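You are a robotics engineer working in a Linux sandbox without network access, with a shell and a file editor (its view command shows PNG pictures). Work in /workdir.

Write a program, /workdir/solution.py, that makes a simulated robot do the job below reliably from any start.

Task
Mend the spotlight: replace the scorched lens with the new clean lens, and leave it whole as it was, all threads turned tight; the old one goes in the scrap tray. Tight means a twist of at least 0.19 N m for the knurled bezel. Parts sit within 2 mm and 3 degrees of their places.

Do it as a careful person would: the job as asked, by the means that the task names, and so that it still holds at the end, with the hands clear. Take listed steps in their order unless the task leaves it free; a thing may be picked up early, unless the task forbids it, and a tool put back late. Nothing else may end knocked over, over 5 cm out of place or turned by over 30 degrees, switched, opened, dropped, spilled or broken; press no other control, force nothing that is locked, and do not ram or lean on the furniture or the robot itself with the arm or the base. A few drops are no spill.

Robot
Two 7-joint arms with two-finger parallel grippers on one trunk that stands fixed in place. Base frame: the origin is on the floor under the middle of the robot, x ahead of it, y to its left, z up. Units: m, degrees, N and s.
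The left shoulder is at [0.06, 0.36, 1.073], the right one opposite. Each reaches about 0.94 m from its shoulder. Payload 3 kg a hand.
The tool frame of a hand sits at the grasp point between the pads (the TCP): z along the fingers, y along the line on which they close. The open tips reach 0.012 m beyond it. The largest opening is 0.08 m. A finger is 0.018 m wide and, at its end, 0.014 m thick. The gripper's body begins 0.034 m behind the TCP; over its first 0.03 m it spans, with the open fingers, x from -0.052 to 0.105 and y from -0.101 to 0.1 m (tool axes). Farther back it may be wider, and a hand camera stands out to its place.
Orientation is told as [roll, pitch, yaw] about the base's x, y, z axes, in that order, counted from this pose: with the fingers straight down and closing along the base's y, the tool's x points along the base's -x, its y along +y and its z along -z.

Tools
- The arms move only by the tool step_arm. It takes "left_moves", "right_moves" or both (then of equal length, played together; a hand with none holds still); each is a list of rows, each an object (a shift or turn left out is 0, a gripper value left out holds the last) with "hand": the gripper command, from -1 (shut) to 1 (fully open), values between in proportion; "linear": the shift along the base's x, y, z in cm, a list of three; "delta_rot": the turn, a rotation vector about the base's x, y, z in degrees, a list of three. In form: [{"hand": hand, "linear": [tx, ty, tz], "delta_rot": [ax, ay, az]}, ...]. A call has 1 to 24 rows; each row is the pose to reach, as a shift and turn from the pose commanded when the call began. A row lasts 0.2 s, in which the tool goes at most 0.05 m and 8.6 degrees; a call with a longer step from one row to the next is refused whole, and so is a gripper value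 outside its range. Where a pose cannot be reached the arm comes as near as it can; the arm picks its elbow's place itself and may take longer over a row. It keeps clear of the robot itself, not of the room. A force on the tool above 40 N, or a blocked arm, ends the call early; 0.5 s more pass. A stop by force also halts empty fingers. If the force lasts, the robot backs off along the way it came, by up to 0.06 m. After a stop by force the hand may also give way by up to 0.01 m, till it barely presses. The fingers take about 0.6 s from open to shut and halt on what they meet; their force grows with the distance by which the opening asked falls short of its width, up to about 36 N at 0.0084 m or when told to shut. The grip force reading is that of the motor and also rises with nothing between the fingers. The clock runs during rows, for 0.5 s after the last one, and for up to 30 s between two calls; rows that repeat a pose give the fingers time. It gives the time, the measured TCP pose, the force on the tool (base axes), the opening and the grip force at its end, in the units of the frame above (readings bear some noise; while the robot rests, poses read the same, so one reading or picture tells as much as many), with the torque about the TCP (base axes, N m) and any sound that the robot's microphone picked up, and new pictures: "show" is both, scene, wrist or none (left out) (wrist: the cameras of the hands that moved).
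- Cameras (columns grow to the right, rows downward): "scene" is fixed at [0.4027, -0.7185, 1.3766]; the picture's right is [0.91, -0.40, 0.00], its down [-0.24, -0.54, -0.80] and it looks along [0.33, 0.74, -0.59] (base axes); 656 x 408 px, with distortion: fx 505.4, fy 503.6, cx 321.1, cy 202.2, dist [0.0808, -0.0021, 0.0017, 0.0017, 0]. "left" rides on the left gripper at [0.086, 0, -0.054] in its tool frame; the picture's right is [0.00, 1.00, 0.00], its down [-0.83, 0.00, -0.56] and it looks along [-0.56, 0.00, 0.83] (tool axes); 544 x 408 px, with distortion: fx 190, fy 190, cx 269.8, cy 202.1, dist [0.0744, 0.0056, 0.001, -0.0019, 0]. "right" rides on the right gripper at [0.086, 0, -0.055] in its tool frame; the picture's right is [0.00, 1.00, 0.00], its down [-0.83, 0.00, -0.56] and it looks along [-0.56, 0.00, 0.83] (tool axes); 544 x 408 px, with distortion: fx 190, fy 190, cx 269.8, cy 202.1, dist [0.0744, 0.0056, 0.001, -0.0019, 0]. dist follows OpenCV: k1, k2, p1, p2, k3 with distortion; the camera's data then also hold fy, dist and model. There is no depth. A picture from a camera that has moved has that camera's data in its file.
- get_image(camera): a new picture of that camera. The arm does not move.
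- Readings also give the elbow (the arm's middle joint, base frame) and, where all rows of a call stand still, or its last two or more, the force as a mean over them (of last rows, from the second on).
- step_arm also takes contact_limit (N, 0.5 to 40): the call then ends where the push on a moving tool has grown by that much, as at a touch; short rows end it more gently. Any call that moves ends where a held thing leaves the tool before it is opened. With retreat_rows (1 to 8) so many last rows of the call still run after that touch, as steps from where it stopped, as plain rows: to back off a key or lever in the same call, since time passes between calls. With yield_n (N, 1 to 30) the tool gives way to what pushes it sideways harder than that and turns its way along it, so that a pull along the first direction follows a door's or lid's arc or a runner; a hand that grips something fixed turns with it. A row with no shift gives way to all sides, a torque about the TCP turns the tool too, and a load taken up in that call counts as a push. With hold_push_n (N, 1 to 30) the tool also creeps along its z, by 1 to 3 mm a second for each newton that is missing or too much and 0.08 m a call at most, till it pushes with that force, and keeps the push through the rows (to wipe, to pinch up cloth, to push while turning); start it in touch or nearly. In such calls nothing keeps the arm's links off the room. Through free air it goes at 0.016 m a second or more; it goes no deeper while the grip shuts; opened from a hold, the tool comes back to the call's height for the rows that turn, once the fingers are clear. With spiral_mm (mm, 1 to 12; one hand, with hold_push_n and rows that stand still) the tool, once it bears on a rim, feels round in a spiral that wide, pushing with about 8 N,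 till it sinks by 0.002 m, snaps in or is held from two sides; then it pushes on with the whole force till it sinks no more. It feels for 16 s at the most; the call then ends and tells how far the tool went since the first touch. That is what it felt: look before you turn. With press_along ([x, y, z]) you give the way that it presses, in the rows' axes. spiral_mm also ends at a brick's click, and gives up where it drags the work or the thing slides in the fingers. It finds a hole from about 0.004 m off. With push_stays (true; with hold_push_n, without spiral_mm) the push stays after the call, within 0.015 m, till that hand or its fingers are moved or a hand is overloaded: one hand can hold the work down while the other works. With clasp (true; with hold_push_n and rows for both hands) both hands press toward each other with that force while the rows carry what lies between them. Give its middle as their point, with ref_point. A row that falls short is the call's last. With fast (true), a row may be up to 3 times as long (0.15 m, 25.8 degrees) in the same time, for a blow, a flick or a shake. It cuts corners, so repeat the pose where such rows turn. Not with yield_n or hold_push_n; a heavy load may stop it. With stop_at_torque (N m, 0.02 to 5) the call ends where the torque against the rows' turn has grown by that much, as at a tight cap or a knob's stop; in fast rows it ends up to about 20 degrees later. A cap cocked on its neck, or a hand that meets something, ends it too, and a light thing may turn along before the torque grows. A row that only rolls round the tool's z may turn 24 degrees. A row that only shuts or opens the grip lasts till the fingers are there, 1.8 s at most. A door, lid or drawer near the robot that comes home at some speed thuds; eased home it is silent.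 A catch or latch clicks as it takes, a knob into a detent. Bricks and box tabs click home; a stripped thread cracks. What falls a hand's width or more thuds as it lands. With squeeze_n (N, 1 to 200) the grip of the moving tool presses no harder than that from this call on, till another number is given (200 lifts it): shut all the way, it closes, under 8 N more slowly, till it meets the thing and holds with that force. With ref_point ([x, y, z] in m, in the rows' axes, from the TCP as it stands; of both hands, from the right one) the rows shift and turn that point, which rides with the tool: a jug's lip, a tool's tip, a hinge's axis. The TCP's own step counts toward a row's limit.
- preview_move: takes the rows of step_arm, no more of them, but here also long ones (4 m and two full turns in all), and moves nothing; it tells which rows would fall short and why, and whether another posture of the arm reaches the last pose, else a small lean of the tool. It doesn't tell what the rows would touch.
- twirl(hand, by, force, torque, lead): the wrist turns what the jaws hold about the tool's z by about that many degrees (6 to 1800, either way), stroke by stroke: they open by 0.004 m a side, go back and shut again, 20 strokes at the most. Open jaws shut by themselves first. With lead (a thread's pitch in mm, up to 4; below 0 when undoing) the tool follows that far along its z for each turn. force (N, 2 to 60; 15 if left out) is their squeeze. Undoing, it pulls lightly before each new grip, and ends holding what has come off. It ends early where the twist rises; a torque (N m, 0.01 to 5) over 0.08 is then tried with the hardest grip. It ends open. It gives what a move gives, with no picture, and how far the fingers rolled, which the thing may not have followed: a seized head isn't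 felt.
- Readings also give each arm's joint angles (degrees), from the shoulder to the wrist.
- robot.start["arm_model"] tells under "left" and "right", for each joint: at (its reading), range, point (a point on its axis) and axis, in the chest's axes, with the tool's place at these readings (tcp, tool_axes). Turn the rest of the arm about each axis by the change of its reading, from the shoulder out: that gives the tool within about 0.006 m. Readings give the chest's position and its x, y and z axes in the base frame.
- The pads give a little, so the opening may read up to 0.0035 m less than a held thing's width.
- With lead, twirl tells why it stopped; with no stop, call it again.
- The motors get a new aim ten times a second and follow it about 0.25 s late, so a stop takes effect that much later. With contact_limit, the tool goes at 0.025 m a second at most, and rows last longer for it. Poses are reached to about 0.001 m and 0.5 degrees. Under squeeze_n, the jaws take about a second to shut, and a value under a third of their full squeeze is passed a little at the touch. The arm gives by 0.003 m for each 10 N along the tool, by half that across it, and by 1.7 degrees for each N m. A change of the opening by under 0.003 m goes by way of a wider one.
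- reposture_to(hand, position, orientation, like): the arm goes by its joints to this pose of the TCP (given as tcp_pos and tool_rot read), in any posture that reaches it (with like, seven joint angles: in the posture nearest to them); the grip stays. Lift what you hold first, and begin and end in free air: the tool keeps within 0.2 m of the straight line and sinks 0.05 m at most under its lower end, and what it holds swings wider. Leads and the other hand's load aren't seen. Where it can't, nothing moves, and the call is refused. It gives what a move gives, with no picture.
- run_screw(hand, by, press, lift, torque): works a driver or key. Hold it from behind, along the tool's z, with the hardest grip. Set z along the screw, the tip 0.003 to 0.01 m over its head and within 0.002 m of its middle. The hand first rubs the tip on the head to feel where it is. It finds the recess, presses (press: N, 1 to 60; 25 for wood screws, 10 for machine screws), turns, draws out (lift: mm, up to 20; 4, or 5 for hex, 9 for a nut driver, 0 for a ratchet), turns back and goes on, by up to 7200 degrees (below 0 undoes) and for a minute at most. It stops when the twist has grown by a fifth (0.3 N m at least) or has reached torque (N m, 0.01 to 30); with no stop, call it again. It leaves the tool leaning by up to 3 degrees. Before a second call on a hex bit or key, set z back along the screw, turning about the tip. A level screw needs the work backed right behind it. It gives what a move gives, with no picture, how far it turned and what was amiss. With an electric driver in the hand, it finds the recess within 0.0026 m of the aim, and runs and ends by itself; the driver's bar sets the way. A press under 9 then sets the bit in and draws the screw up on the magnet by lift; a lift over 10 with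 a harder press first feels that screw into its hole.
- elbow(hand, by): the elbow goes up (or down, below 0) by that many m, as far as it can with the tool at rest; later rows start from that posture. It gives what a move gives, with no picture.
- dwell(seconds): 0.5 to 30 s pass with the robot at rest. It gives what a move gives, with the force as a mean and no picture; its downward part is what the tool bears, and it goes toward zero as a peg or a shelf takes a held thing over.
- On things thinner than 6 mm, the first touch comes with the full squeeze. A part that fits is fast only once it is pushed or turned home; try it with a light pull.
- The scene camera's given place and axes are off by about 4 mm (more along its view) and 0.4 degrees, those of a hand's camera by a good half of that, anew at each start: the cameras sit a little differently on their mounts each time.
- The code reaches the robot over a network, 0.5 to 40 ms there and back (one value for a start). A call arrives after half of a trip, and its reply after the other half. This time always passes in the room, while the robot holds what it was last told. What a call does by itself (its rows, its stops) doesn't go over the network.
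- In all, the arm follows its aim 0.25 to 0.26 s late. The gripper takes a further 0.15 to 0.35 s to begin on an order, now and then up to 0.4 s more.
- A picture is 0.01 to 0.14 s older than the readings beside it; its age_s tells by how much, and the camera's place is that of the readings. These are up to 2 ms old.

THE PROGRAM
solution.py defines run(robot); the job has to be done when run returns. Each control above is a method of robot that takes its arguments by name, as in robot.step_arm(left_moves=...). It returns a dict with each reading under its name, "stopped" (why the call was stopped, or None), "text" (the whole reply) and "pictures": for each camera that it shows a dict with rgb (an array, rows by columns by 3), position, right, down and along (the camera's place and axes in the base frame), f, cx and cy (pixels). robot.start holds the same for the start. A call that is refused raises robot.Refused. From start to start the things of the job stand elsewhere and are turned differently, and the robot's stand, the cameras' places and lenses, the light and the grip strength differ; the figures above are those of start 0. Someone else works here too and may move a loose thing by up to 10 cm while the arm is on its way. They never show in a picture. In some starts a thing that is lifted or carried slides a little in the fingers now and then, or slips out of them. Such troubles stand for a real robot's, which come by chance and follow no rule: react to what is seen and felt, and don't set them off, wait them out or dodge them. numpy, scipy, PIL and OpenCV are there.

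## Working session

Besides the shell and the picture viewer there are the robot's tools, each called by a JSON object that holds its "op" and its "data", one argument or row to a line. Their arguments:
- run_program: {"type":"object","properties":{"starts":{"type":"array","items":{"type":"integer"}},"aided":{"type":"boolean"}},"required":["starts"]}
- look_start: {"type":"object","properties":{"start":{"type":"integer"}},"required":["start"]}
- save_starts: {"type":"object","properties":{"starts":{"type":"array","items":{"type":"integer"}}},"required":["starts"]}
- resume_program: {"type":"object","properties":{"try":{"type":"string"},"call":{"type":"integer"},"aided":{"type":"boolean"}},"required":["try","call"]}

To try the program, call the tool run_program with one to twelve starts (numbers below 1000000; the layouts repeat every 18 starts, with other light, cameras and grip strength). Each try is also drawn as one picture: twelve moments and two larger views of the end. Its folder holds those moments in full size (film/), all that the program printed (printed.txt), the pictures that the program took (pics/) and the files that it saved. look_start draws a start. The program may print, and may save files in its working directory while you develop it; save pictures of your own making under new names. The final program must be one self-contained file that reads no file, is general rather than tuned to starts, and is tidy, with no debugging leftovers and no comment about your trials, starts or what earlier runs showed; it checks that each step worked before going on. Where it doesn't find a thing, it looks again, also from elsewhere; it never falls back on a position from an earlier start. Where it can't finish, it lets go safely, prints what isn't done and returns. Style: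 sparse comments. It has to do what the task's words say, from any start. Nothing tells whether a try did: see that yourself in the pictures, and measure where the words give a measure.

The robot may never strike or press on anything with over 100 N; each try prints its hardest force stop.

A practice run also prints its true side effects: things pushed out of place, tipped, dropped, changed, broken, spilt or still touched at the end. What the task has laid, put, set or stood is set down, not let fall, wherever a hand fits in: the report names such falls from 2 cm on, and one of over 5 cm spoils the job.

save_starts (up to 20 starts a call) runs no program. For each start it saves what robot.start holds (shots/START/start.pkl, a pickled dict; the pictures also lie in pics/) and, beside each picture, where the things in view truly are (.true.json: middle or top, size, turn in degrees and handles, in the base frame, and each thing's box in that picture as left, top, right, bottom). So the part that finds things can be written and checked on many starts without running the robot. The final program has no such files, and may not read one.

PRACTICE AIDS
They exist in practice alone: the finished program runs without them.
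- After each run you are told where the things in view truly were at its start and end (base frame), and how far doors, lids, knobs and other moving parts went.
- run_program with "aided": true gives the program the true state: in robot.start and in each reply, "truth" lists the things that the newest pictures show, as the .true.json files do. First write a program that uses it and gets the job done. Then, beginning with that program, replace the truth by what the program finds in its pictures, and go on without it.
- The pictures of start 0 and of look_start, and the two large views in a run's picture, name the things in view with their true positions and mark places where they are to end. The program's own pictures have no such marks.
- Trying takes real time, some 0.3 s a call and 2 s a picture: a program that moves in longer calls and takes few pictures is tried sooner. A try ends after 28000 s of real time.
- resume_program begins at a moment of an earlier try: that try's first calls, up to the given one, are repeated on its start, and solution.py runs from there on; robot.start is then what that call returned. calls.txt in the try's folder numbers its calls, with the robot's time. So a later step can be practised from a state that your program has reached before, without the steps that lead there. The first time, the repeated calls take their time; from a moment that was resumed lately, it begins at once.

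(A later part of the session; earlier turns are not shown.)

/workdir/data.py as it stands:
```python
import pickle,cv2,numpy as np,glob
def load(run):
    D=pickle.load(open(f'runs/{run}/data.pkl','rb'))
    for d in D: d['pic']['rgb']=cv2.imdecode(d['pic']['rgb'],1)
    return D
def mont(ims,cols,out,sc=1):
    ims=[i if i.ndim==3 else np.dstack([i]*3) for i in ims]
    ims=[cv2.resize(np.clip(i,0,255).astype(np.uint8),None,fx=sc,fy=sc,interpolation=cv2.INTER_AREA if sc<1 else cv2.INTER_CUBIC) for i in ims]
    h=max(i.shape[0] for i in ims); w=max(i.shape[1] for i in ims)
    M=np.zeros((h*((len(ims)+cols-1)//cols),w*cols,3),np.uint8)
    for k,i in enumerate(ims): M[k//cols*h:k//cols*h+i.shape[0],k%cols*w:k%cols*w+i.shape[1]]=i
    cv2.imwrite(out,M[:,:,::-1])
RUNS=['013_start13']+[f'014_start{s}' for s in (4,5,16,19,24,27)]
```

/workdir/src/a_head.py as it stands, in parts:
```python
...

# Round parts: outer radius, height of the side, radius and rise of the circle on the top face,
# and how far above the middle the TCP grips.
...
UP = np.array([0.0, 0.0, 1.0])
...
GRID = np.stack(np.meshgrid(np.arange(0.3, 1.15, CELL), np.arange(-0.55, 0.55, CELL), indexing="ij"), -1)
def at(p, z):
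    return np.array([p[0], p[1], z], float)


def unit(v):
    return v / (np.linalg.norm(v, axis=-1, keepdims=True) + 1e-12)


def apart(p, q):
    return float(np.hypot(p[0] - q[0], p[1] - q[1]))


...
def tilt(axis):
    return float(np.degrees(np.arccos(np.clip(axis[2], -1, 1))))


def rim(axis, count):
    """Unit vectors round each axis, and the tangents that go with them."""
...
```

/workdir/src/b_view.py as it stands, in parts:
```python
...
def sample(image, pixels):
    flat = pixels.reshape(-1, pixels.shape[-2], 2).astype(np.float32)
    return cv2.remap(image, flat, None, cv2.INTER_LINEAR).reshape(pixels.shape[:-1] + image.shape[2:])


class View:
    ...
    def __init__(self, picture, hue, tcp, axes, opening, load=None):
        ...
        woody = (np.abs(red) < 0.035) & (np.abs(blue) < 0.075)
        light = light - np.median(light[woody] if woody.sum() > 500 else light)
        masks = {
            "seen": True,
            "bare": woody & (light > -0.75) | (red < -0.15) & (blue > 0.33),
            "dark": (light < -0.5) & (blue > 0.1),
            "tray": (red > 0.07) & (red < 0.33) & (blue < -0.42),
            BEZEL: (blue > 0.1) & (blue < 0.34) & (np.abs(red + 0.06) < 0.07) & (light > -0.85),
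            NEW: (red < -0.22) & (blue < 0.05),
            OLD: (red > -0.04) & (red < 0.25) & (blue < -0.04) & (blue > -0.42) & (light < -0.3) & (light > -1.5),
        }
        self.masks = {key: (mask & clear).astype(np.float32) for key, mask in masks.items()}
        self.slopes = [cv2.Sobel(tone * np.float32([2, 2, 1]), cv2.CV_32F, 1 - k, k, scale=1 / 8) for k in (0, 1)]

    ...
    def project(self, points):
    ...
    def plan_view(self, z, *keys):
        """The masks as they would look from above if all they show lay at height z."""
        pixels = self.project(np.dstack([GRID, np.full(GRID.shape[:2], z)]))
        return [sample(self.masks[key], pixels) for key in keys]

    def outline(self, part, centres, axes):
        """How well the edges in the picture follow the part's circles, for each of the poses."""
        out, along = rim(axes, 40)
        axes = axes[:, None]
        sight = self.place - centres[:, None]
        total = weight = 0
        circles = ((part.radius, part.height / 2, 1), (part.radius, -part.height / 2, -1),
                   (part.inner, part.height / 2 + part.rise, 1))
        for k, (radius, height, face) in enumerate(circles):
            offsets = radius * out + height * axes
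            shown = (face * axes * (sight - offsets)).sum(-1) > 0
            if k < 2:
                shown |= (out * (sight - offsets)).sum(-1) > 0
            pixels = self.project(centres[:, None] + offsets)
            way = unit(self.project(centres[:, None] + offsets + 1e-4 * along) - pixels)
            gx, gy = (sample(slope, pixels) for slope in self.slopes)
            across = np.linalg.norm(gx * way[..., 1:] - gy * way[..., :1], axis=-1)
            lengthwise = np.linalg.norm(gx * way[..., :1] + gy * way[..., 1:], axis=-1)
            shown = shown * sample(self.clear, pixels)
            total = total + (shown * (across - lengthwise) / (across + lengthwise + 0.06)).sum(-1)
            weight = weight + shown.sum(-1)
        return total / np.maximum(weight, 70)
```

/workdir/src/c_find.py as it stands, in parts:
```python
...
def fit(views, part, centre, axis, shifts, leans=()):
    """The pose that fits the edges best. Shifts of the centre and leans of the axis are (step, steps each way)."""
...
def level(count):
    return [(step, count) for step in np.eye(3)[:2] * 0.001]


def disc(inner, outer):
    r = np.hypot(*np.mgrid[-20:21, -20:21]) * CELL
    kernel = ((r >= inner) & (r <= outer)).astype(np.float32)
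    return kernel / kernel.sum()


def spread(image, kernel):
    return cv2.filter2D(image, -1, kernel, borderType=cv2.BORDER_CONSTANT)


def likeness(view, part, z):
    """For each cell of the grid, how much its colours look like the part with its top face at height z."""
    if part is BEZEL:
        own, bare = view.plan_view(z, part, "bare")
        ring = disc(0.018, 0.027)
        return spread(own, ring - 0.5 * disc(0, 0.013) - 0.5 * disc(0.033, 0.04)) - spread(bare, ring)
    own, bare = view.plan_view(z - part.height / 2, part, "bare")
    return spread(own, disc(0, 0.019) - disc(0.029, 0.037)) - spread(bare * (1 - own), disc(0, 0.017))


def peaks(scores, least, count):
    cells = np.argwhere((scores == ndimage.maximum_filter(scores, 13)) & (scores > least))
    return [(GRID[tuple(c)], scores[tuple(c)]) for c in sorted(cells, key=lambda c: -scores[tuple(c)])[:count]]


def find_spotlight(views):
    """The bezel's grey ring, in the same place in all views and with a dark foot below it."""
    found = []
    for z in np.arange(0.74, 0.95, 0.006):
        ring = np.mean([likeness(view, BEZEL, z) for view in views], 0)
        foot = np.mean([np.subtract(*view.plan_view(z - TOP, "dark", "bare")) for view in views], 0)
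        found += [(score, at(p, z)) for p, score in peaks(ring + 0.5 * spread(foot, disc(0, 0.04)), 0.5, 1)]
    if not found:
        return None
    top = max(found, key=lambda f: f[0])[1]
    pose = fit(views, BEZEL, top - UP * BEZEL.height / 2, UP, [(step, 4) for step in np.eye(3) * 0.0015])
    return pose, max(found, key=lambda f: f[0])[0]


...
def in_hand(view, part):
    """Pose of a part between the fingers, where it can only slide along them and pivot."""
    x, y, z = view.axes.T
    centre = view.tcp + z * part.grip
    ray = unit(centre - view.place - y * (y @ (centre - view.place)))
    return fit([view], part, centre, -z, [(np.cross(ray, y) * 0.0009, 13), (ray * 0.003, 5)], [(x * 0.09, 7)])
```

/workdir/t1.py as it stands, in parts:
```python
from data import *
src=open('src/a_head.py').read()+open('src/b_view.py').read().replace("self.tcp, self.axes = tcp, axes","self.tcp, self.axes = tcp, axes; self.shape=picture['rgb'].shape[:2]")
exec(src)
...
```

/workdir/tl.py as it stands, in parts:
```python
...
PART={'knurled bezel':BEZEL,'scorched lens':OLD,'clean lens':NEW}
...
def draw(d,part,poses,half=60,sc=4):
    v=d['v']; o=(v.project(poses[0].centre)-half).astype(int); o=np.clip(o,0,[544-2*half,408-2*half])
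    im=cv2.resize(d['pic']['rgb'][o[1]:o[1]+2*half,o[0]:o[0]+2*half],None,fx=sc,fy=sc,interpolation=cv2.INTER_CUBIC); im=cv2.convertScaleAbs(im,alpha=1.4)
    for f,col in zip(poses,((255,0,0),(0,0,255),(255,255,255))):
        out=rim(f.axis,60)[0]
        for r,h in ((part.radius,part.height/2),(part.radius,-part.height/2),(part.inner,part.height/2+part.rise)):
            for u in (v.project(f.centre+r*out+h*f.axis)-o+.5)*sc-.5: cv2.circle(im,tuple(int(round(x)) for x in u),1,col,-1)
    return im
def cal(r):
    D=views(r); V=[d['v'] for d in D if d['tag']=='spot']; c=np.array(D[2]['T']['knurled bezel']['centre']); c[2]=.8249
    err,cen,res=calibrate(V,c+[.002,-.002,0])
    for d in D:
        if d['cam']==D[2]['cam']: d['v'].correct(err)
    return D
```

View /workdir/tmp/a.png

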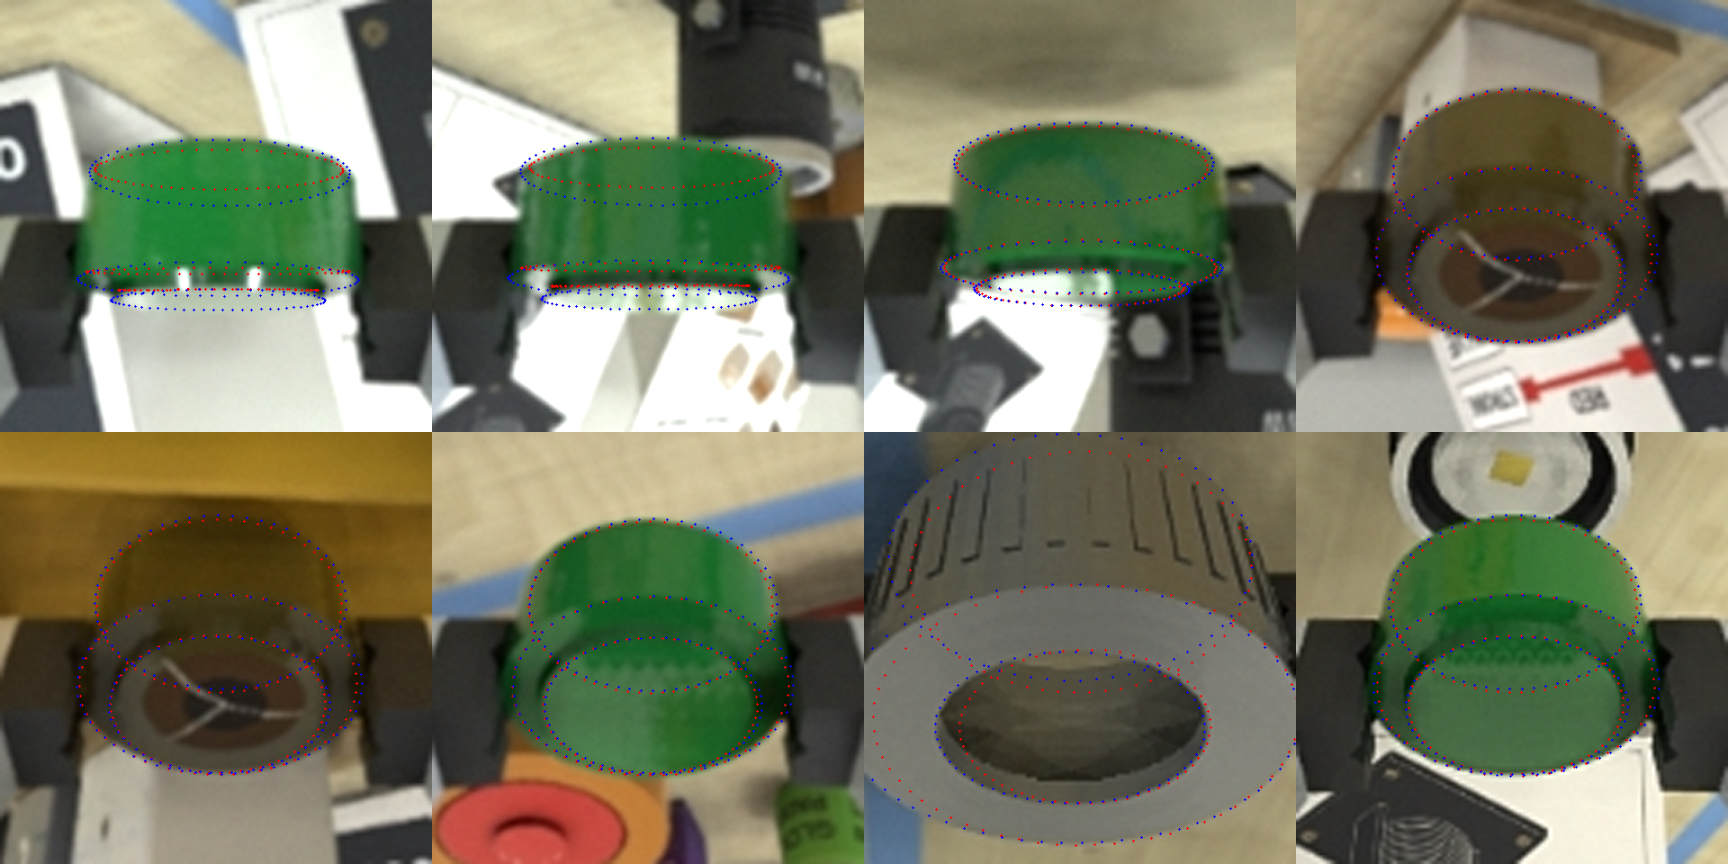

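```bash
cd /workdir && python - <<'E'
s=open('src/b_view.py').read()
a=s.index('    def outline')
s=s[:a]+'''    def outline(self, part, centres, axes):
        """How well the edges in the picture follow the part's outline, for each of the poses."""
        out, along = rim(axes, 40)
        centres, axes = centres[:, None], axes[:, None]
        sight = self.place - centres
        above = (sight * axes).sum(-1)
        facing = (sight * out).sum(-1) > part.radius
        half = part.height / 2
        lines = [(part.radius * out + half * axes, along, facing | (above > half)),
                 (part.radius * out - half * axes, along, facing | (above < -half)),
                 (part.inner * out + (half + part.rise) * axes, along, above > half + part.rise + 0 * facing)]
        aside = sight - above[..., None] * axes
        cos = np.minimum(1, part.radius / (np.linalg.norm(aside, axis=-1, keepdims=True) + 1e-9))
        heights = np.linspace(-0.8, 0.8, 10)[:, None] * half * axes
        for side in (-1, 1):
            flank = cos * unit(aside) + side * np.sqrt(1 - cos ** 2) * np.cross(axes, unit(aside))
            lines.append((part.radius * flank + heights, axes + 0 * heights, (cos + 0 * heights)[..., 0] < 0.6))
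        offsets, along, shown = (np.concatenate(column, 1) for column in zip(*lines))

        pixels = self.project(centres + offsets)
        way = unit(self.project(centres + offsets + 1e-4 * along) - pixels)
        gx, gy = (sample(slope, pixels) for slope in self.slopes)
        across = np.linalg.norm(gx * way[..., 1:] - gy * way[..., :1], axis=-1)
        lengthwise = np.linalg.norm(gx * way[..., :1] + gy * way[..., 1:], axis=-1)
        shown = shown * sample(self.clear, pixels)
        return (shown * (across - lengthwise) / (across + lengthwise + 0.06)).sum(-1) / np.maximum(shown.sum(-1), 70)

'''
open('src/b_view.py','w').write(s)
E
cat > t3.py <<'E'
from tl import *
E={}
for r in RUNS:
    D=cal(r)
    for d in D[2:]:
        v=d['v']
        if d['cam']!=D[2]['cam']: continue
        if d['held'] and abs(d['rot'][1])<3 and d['T'][d['held']]['tilt']<5:
            p=PART[d['held']]; T=d['T'][d['held']]; c=np.array(T['centre'])-UP*p.rise/2; A=v.axes
            t=time.time(); f=in_hand(v,p); e=1000*A.T@(f.centre-c)
            E.setdefault('hand '+p.name,[]).append([e[0],e[2],tilt(f.axis)-T['tilt'],f.score*100])
        for n,p in PART.items():
            if n in d['T'] and n!=d['held'] and d['T'][n]['tilt']==0 and d['tag'] in('old','seated','near','laid','above','end','spot') and apart(d['T'][n]['centre'],d['tcp'])<.012:
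                c=np.array(d['T'][n]['centre'])-UP*p.rise/2
                if p is not BEZEL and d['tag'] in('spot','end'): continue
                f=fit([v],p,c+[.003,-.002,0],UP,level(7)); e=1000*v.axes.T@(f.centre-c)
                g=fit([v],p,c,UP,[(v.axes[:,0]*.001,0),(v.axes[:,1]*.001,0)]) ; dn=fit([v],p,c+[.003,-.002,0],-UP,level(7))
                lk=likeness(v,p,c[2]+p.height/2); pk=[s for q,s in peaks(lk,0,8) if apart(q,c)<.007]
                E.setdefault(d['tag']+' '+p.name,[]).append([e[0],e[1],f.score*100,100*(f.score-dn.score),100*max(pk+[-1])])
for n,e in sorted(E.items()): print(n.ljust(22),len(e),*np.percentile(e,[0,50,100],axis=0).T)
E
python t3.py
```

```text
above bezel            10 [-1.1 -0.3  0.1] [-0.6 -0.   0.9] [57.7 61.4 72.6] [4.8 8.5 9.9] [ 96.3  99.9 100. ]
above clean lens       8 [-2.8 -2.1 -1.8] [-1.4 -0.5  0.6] [59.5 61.8 64.5] [-11.1  -9.8  -8.7] [100. 100. 100.]
end bezel              6 [-0.5  0.   0.2] [-0.4  0.2  0.4] [64.1 64.7 66.2] [5.4 7.4 8.5] [99.  99.4 99.7]
hand bezel             31 [-4.6 -0.5  0.5] [-0.3  0.7  2.9] [-0.9  0.2  0.8] [30.3 54.  61.1]
hand clean lens        21 [-3.3 -0.4  1. ] [-1.  -0.4  1.4] [-0.6  0.8  1.6] [45.9 48.4 52.5]
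hand scorched lens     20 [-2.5 -1.   0.7] [-1.3  0.1  1.8] [0.  0.3 1.3] [38.2 41.8 46.1]
laid bezel             5 [-1.3 -0.3  0.6] [-0.6 -0.2  0.8] [53.9 55.5 59.6] [7.8 8.1 8.3] [ 98.4  99.9 100. ]
laid clean lens        1 [-1.6 -1.6 -1.6] [0.1 0.1 0.1] [60.9 60.9 60.9] [-6.5 -6.5 -6.5] [93.4 93.4 93.4]
laid scorched lens     6 [-2.4 -1.4 -0.8] [-1.4 -0.6  0.2] [47.6 50.4 53.3] [-8.9 -8.  -3.1] [-100.  -100.    85.9]
near bezel             9 [-1.1 -0.1  0.6] [-0.4 -0.   0.9] [52.1 55.7 72.4] [2.8 7.2 8.5] [ 95.6  99.4 100. ]
near clean lens        8 [-2.  -1.4 -0.9] [-0.9 -0.2  0.4] [58.5 60.9 62.7] [-9.7 -9.3 -6.2] [-100.  100.  100.]
old bezel              1 [0.3 0.3 0.3] [0.7 0.7 0.7] [59. 59. 59.] [8.9 8.9 8.9] [89.4 89.4 89.4]
old scorched lens      7 [-11.3  -1.6  -1.1] [-0.3 -0.1  0.9] [32.7 40.  45.2] [-7.7 -6.4 -1.6] [-100.  -100.    81.8]
seated clean lens      7 [-2.6 -1.6 -0.3] [-1.4  0.2  1. ] [55.7 56.6 59.2] [-9.6 -8.9 -6.4] [100. 100. 100.]
spot bezel             35 [-0.9  0.   1. ] [-0.7  0.   0.7] [59.  62.8 67.1] [ 2.   8.3 10.1] [76.1 97.3 99.5]
```

```bash
cd /workdir && cat > t3.py <<'E'
from tl import *
ims=[]
for r,want in (('013_start13',('above','old','laid')),('014_start24',('near','old','laid')),('014_start16',('seated','laid')),('014_start4',('near','laid'))):
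    D=cal(r)
    for d in D[2:]:
        v=d['v']
        for n,p in PART.items():
            if p is not BEZEL and n in d['T'] and n!=d['held'] and d['tag'] in want and apart(d['T'][n]['centre'],d['tcp'])<.012:
                c=np.array(d['T'][n]['centre'])-UP*p.rise/2
                f=fit([v],p,c+[.003,-.002,0],UP,level(7)); ims.append(draw(d,p,[Pose(c,UP,0)],half=40,sc=5))
                lk=likeness(v,p,c[2]+p.height/2); print(r,d['tag'],n,1000*v.axes.T@(f.centre-c),[(round(1000*apart(q,c)),round(float(s),2)) for q,s in peaks(lk,0,4)])
                o=(v.project(c)-40).astype(int); m=cv2.resize(255*np.dstack([v.masks[p],v.masks['bare'],v.masks['tray']])[o[1]:o[1]+80,o[0]:o[0]+80],(100,100)); ims[-1][:100,:100]=m
mont(ims[:12],4,'tmp/a.png',1)
E
python t3.py
```

```text
013_start13 old scorched lens [-3.3  0.9 -0. ] [(10, 0.83), (120, 0.32), (84, 0.1), (165, 0.09)]
013_start13 laid scorched lens [-1.9 -1.2 -0. ] [(11, 0.84), (216, 0.62), (156, 0.56), (194, 0.39)]
013_start13 above clean lens [-2.1 -0.3  0. ] [(5, 1.0), (3, 1.0), (1, 1.0), (5, 1.0)]
014_start24 old scorched lens [-1.5 -0.3  0. ] [(8, 0.81), (78, 0.09), (116, 0.08), (162, 0.04)]
014_start24 laid scorched lens [-1.2 -0.5 -0. ] [(6, 0.85), (7, 0.85), (8, 0.85), (9, 0.85)]
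014_start24 near clean lens [-1.4  0.2  0. ] [(4, 1.0), (195, 0.0), (274, 0.0), (394, 0.0)]
014_start16 laid scorched lens [-2.4  0.2  0.9] [(11, 0.84), (8, 0.84), (14, 0.84), (12, 0.84)]
014_start16 seated clean lens [-2.6  0.5  0. ] [(4, 1.0), (6, 1.0), (169, 0.81), (249, 0.0)]
014_start4 laid scorched lens [-1.5 -0.4  0. ] [(11, 0.83), (176, 0.6), (53, 0.43), (210, 0.35)]
014_start4 near clean lens [ 0.2 -1.9 -0.1] [(11, 0.83), (247, 0.0), (246, 0.0), (452, 0.0)]
014_start4 laid clean lens [ 0.  -2.3 -0. ] [(4, 0.93), (233, 0.0), (371, 0.0), (149, 0.0)]
014_start4 near clean lens [-1.8  0.4 -0. ] [(5, 1.0), (149, 0.0), (190, 0.0), (409, 0.0)]
```

View /workdir/tmp/a.png

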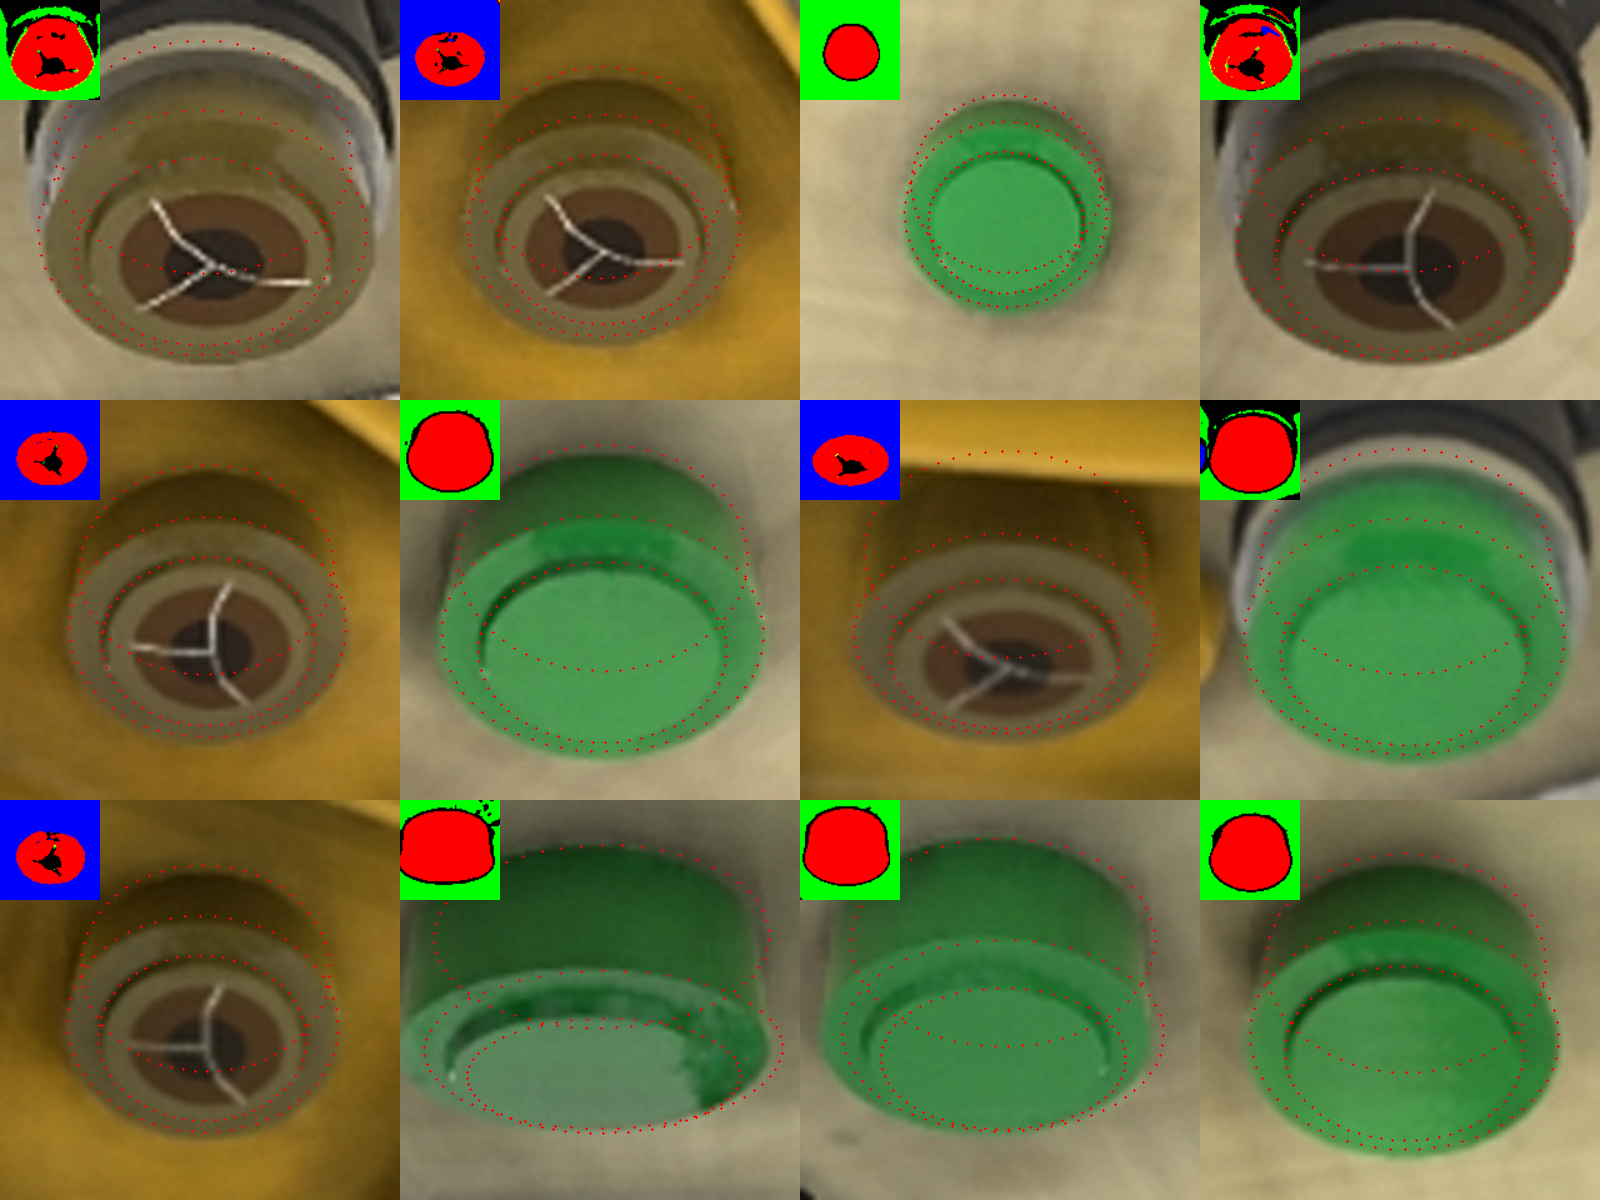

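```bash
cd /workdir && cat > t6.py <<'E'
from tl import *
from scipy.optimize import minimize
S=[]
for r in RUNS:
    D=cal(r)
    for d in D[2:]:
        if d['cam']!=D[2]['cam']: continue
        for n,p in (('scorched lens',OLD),('clean lens',NEW)):
            if n in d['T'] and d['T'][n]['tilt']==0 and (d['held']==n or d['tag'] in('old','seated','near','laid','above') and np.linalg.norm((d['T'][n]['centre']-d['tcp'])[:2])<.01):
                S.append((d['v'],np.array(d['T'][n]['centre']),'hand' if d['held']==n else d['tag'],p))
for grp in (('hand',),('near','laid'),('above',),('old','seated')):
  for p in (OLD,NEW):
    Q=[s for s in S if s[2] in grp and s[3] is p]
    if not Q: continue
    g=np.array(list(itertools.product((-.0004,0,.0004),repeat=3)))
    def sc(x):
        q=p._replace(radius=x[0],height=x[1]-x[4],inner=x[2],rise=x[3]-x[1])
        return -np.mean([v.outline(q,b-UP*.009+UP*(x[1]+x[4])/2+g,np.tile(UP,(27,1))).max() for v,b,t,_ in Q])
    x0=np.array([.0205,.0165,.0155,.019,.001]); o=minimize(sc,x0,method='Nelder-Mead',options=dict(initial_simplex=np.vstack([x0,x0+.0008*np.eye(5)]),maxfev=200))
    print(grp,p.name,len(Q),'r,shoulder,inner,top,bottom',(1000*o.x),round(o.fun,3),round(sc(x0),3))
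E
python t6.py
```

```text
('hand',) scorched lens 20 r,shoulder,inner,top,bottom [20.4 15.8 14.9 18.5  1.5] -0.433 -0.395
('hand',) clean lens 21 r,shoulder,inner,top,bottom [20.5 15.8 14.9 18.2  1.4] -0.478 -0.455
('near', 'laid') scorched lens 6 r,shoulder,inner,top,bottom [20.6 16.1 16.4 21.2  1.9] -0.543 -0.504
('near', 'laid') clean lens 9 r,shoulder,inner,top,bottom [20.2 16.  16.1 19.8  1.1] -0.623 -0.602
('above',) clean lens 8 r,shoulder,inner,top,bottom [20.4 17.4 17.6 20.8  4.6] -0.685 -0.582
('old', 'seated') scorched lens 7 r,shoulder,inner,top,bottom [20.  16.6 16.  20.5  0.6] -0.412 -0.375
('old', 'seated') clean lens 7 r,shoulder,inner,top,bottom [20.  16.2 17.1 18.8  4.9] -0.62 -0.556
```

```bash
cd /workdir && python - <<'E'
s=open('src/a_head.py').read()
a=s.index('# Round parts'); b=s.index('TRAY = ')
s=s[:a]+'''# Round parts: outer radius and height of the side, radius and rise of the circle on the top face,
# and from the middle down to the foot and up to the TCP of a hand that holds it.
Part = namedtuple("Part", "name radius height inner rise foot grip")
BEZEL = Part("bezel", 0.0285, 0.025, 0.017, 0.0, 0.0125, 0.004)
OLD = Part("scorched lens", 0.0204, 0.0146, 0.0153, 0.003, 0.0087, 0.011)
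NEW = OLD._replace(name="clean lens")
'''+s[b:]
open('src/a_head.py','w').write(s)
s=open('src/c_find.py').read()
a=s.index('def likeness'); b=s.index('def find_spotlight')
s=s[:a]+'''def likeness(view, part, z):
    """For each cell of the grid, how much its colours look like the part with its middle at height z."""
    if part is BEZEL:
        own, bare = view.plan_view(z + part.height / 2, part, "bare")
        ring = disc(0.019, 0.026)
        return spread(own, ring - 0.5 * disc(0, 0.013) - 0.5 * disc(0.033, 0.04)) - spread(bare, ring)
    own, bare = view.plan_view(z + part.height / 4, part, "bare")
    return spread(own, disc(0, 0.021) - disc(0.029, 0.037)) - spread(bare * (1 - own), disc(0, 0.017))


def peaks(scores, least, count):
    smooth = cv2.GaussianBlur(scores, (0, 0), 1.5)
    cells = np.argwhere((smooth == ndimage.maximum_filter(smooth, 13)) & (scores > least))
    return [(GRID[tuple(c)], float(scores[tuple(c)])) for c in sorted(cells, key=lambda c: -scores[tuple(c)])[:count]]


'''+s[b:]
s=s.replace("likeness(view, BEZEL, z) for","likeness(view, BEZEL, z - BEZEL.foot) for")
open('src/c_find.py','w').write(s)
E
cat > t3.py <<'E'
from tl import *
E={}; F={}
for r in RUNS:
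    D=cal(r)
    for d in D:
        v=d['v']
        for n,p in PART.items():
            z=.74+p.foot; T=d['T'].get(n); got=False
            for q,s in peaks(likeness(v,p,z),.3,3):
                true=T is not None and apart(q,T['centre'])<.02 and T['centre'][2]<.76
                if T is not None and not true and np.linalg.norm(v.project(at(q,z))-v.project(np.array(T['centre'])))<25: continue
                f=fit([v],p,at(q,z+(.004 if true and p is OLD else 0)),UP,level(9))
                if true: 
                    got=True; e=1000*v.axes.T@(f.centre-T['centre']); E.setdefault(p.name+(' near' if d['tag'] in('near','laid') and apart(q,d['tcp'])<.02 and d['cam']==D[2]['cam'] else ''),[]).append([100*s,100*f.score,e[0],e[1]])
                else: F.setdefault(p.name,[]).append((round(s+2*f.score,2),round(s,2),round(f.score,2),r,d['tag'],q.round(2).tolist()))
            if T is not None and T['centre'][2]<.76 and not got and n!=d['held'] and sample(v.masks['seen'],v.project(np.array(T['centre'])+.02*rim(UP,12)[0])).min()>.9: print('miss',r,d['tag'],n,v.project(np.array(T['centre'])))
for n,e in sorted(E.items()): print(n.ljust(22),len(e),*np.percentile(e,[0,5,50,100],axis=0).T)
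for n,f in F.items(): print(n,len(f)); [print('   ',x) for x in sorted(f)[::-1][:6]]
E
python t3.py
```

```text
miss 014_start5 over scorched lens [426.  162.9]
miss 014_start5 low scorched lens [479.2 265. ]
miss 014_start5 laid knurled bezel [311.1 254.8]
miss 014_start5 laid scorched lens [451.9 212.2]
miss 014_start5 above scorched lens [444.3 171.1]
miss 014_start5 lifted scorched lens [442.8 171.9]
miss 014_start24 over seat scorched lens [402.4  93.5]
miss 014_start24 at seat scorched lens [430.9  93.1]
miss 014_start24 seated scorched lens [409.5  93.7]
miss 014_start24 over seat scorched lens [403.9  89.9]
miss 014_start24 at seat scorched lens [419.7  91.4]
miss 014_start24 end scorched lens [360.5 229.8]
miss 014_start27 lifted scorched lens [286.3 236.1]
miss 014_start27 end scorched lens [338.9 135.9]
bezel                  71 [ 32.2  43.6  94.8 100. ] [27.5 46.  58.2 69.9] [-3.6 -2.8 -1.   2.5] [-2.5 -2.2 -0.4  2.1]
bezel near             14 [ 93.8  94.  100.  100. ] [52.1 52.9 55.7 59.6] [-3.6 -2.3 -0.6  0.3] [-0.6 -0.5 -0.   1.4]
clean lens             87 [ 36.   53.8  97.9 100. ] [ 8.9 47.7 61.4 67.3] [-3.2 -2.3 -0.5  5.6] [-3.7 -2.9 -0.4  3.9]
clean lens near        9 [84.9 89.4 98.8 99.5] [58.  58.8 61.7 63.3] [-1.1 -1.1 -0.5  0.6] [-0.9 -0.9 -0.2  0.3]
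scorched lens          40 [36.9 39.4 77.8 89.8] [17.5 29.2 47.5 55.6] [-20.1  -1.9  -0.5   5.6] [-2.3 -1.7  0.6  6. ]
scorched lens near     6 [83.1 83.6 87.  88.4] [48.9 49.1 51.7 54.1] [-1.5 -1.5 -0.7 -0. ] [-1.4 -1.2 -0.5  0.1]
bezel 363
    (1.14, 0.43, 0.36, '014_start4', 'lifted', [0.81, -0.02])
    (1.12, 0.48, 0.32, '014_start4', 'above', [0.81, -0.02])
    (1.04, 0.32, 0.36, '014_start4', 'over seat', [0.81, 0.01])
    (0.99, 0.47, 0.26, '014_start4', 'tray', [1.01, -0.07])
    (0.99, 0.46, 0.26, '014_start4', 'lifted', [1.01, -0.07])
    (0.98, 0.47, 0.26, '014_start4', 'over', [1.01, -0.07])
scorched lens 304
    (1.27, 0.68, 0.29, '014_start5', 'over', [0.62, 0.53])
    (1.24, 0.56, 0.34, '014_start4', 'low', [0.79, -0.16])
    (1.19, 0.51, 0.34, '014_start4', 'laid', [1.12, 0.4])
    (1.18, 0.67, 0.26, '014_start4', 'laid', [0.8, -0.21])
    (1.16, 0.49, 0.34, '014_start5', 'lifted', [0.71, 0.52])
    (1.1, 0.68, 0.21, '014_start16', 'spot', [0.81, -0.17])
clean lens 189
    (1.82, 0.88, 0.47, '014_start16', 'survey', [1.11, 0.04])
    (1.77, 0.76, 0.51, '014_start5', 'survey', [1.14, 0.22])
    (1.74, 0.77, 0.49, '014_start5', 'lifted', [0.67, 0.47])
    (1.72, 0.94, 0.39, '014_start27', 'end', [0.67, 0.25])
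    (1.63, 0.85, 0.39, '014_start16', 'lifted', [0.67, 0.43])
    (1.6, 0.88, 0.36, '014_start4', 'end', [0.68, 0.35])
```

```bash
cd /workdir && python - <<'E'
s=open('src/b_view.py').read()
s=s.replace('NEW: (red < -0.22) & (blue < 0.05),','NEW: (red < -0.22) & (blue < 0.05) & (blue > red),')
open('src/b_view.py','w').write(s)
s=open('src/c_find.py').read()
s=s.replace('''    own, bare = view.plan_view(z + part.height / 4, part, "bare")
    return spread(own, disc(0, 0.021) - disc(0.029, 0.037)) - spread(bare * (1 - own), disc(0, 0.017))
''','''    own, bare, grey = view.plan_view(z + part.height / 4, part, "bare", BEZEL)
    return (spread(own, disc(0, 0.021)) - spread(own + 0.6 * grey, disc(0.029, 0.037))
            - spread(bare * (1 - own), disc(0, 0.017)))
''')
open('src/c_find.py','w').write(s)
E
python t3.py | tail -28
```

```text
miss 014_start27 end scorched lens [338.9 135.9]
bezel                  71 [ 32.2  43.6  94.8 100. ] [27.5 46.  58.2 69.9] [-3.6 -2.8 -1.   2.5] [-2.5 -2.2 -0.4  2.1]
bezel near             14 [ 93.8  94.  100.  100. ] [52.1 52.9 55.7 59.6] [-3.6 -2.3 -0.6  0.3] [-0.6 -0.5 -0.   1.4]
clean lens             87 [ 31.   53.8  97.9 100. ] [ 8.9 47.7 61.4 67.3] [-3.2 -2.3 -0.5  5.6] [-3.7 -2.9 -0.4  3.9]
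clean lens near        9 [84.9 89.4 98.8 99.5] [58.  58.8 61.7 63.3] [-1.1 -1.1 -0.5  0.6] [-0.9 -0.9 -0.2  0.3]
scorched lens          40 [36.4 39.3 77.8 89.8] [17.5 29.2 47.5 55.6] [-20.1  -1.9  -0.5   5.6] [-2.3 -1.7  0.6  6.1]
scorched lens near     6 [83.1 83.6 87.  88.4] [48.9 49.1 51.7 54.1] [-1.5 -1.5 -0.7 -0. ] [-1.4 -1.2 -0.5  0.1]
bezel 363
    (1.14, 0.43, 0.36, '014_start4', 'lifted', [0.81, -0.02])
    (1.12, 0.48, 0.32, '014_start4', 'above', [0.81, -0.02])
    (1.04, 0.32, 0.36, '014_start4', 'over seat', [0.81, 0.01])
    (0.99, 0.47, 0.26, '014_start4', 'tray', [1.01, -0.07])
    (0.99, 0.46, 0.26, '014_start4', 'lifted', [1.01, -0.07])
    (0.98, 0.47, 0.26, '014_start4', 'over', [1.01, -0.07])
clean lens 111
    (1.39, 0.38, 0.51, '014_start5', 'survey', [1.14, 0.22])
    (1.31, 0.7, 0.31, '014_start16', 'at seat', [1.04, -0.19])
    (1.3, 0.73, 0.28, '014_start27', 'above', [1.04, -0.27])
    (1.29, 0.69, 0.3, '013_start13', 'over', [1.09, 0.03])
    (1.28, 0.66, 0.31, '013_start13', 'lifted', [1.08, 0.03])
    (1.25, 0.56, 0.35, '014_start27', 'lost', [0.97, -0.29])
scorched lens 211
    (1.27, 0.68, 0.29, '014_start5', 'over', [0.62, 0.53])
    (1.19, 0.51, 0.34, '014_start4', 'laid', [1.12, 0.4])
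    (1.16, 0.49, 0.34, '014_start5', 'lifted', [0.71, 0.52])
    (1.09, 0.62, 0.23, '014_start4', 'lost', [0.64, 0.43])
    (1.08, 0.49, 0.29, '014_start24', 'lifted', [0.72, 0.42])
    (1.07, 0.56, 0.26, '014_start4', 'laid', [0.8, -0.21])
```

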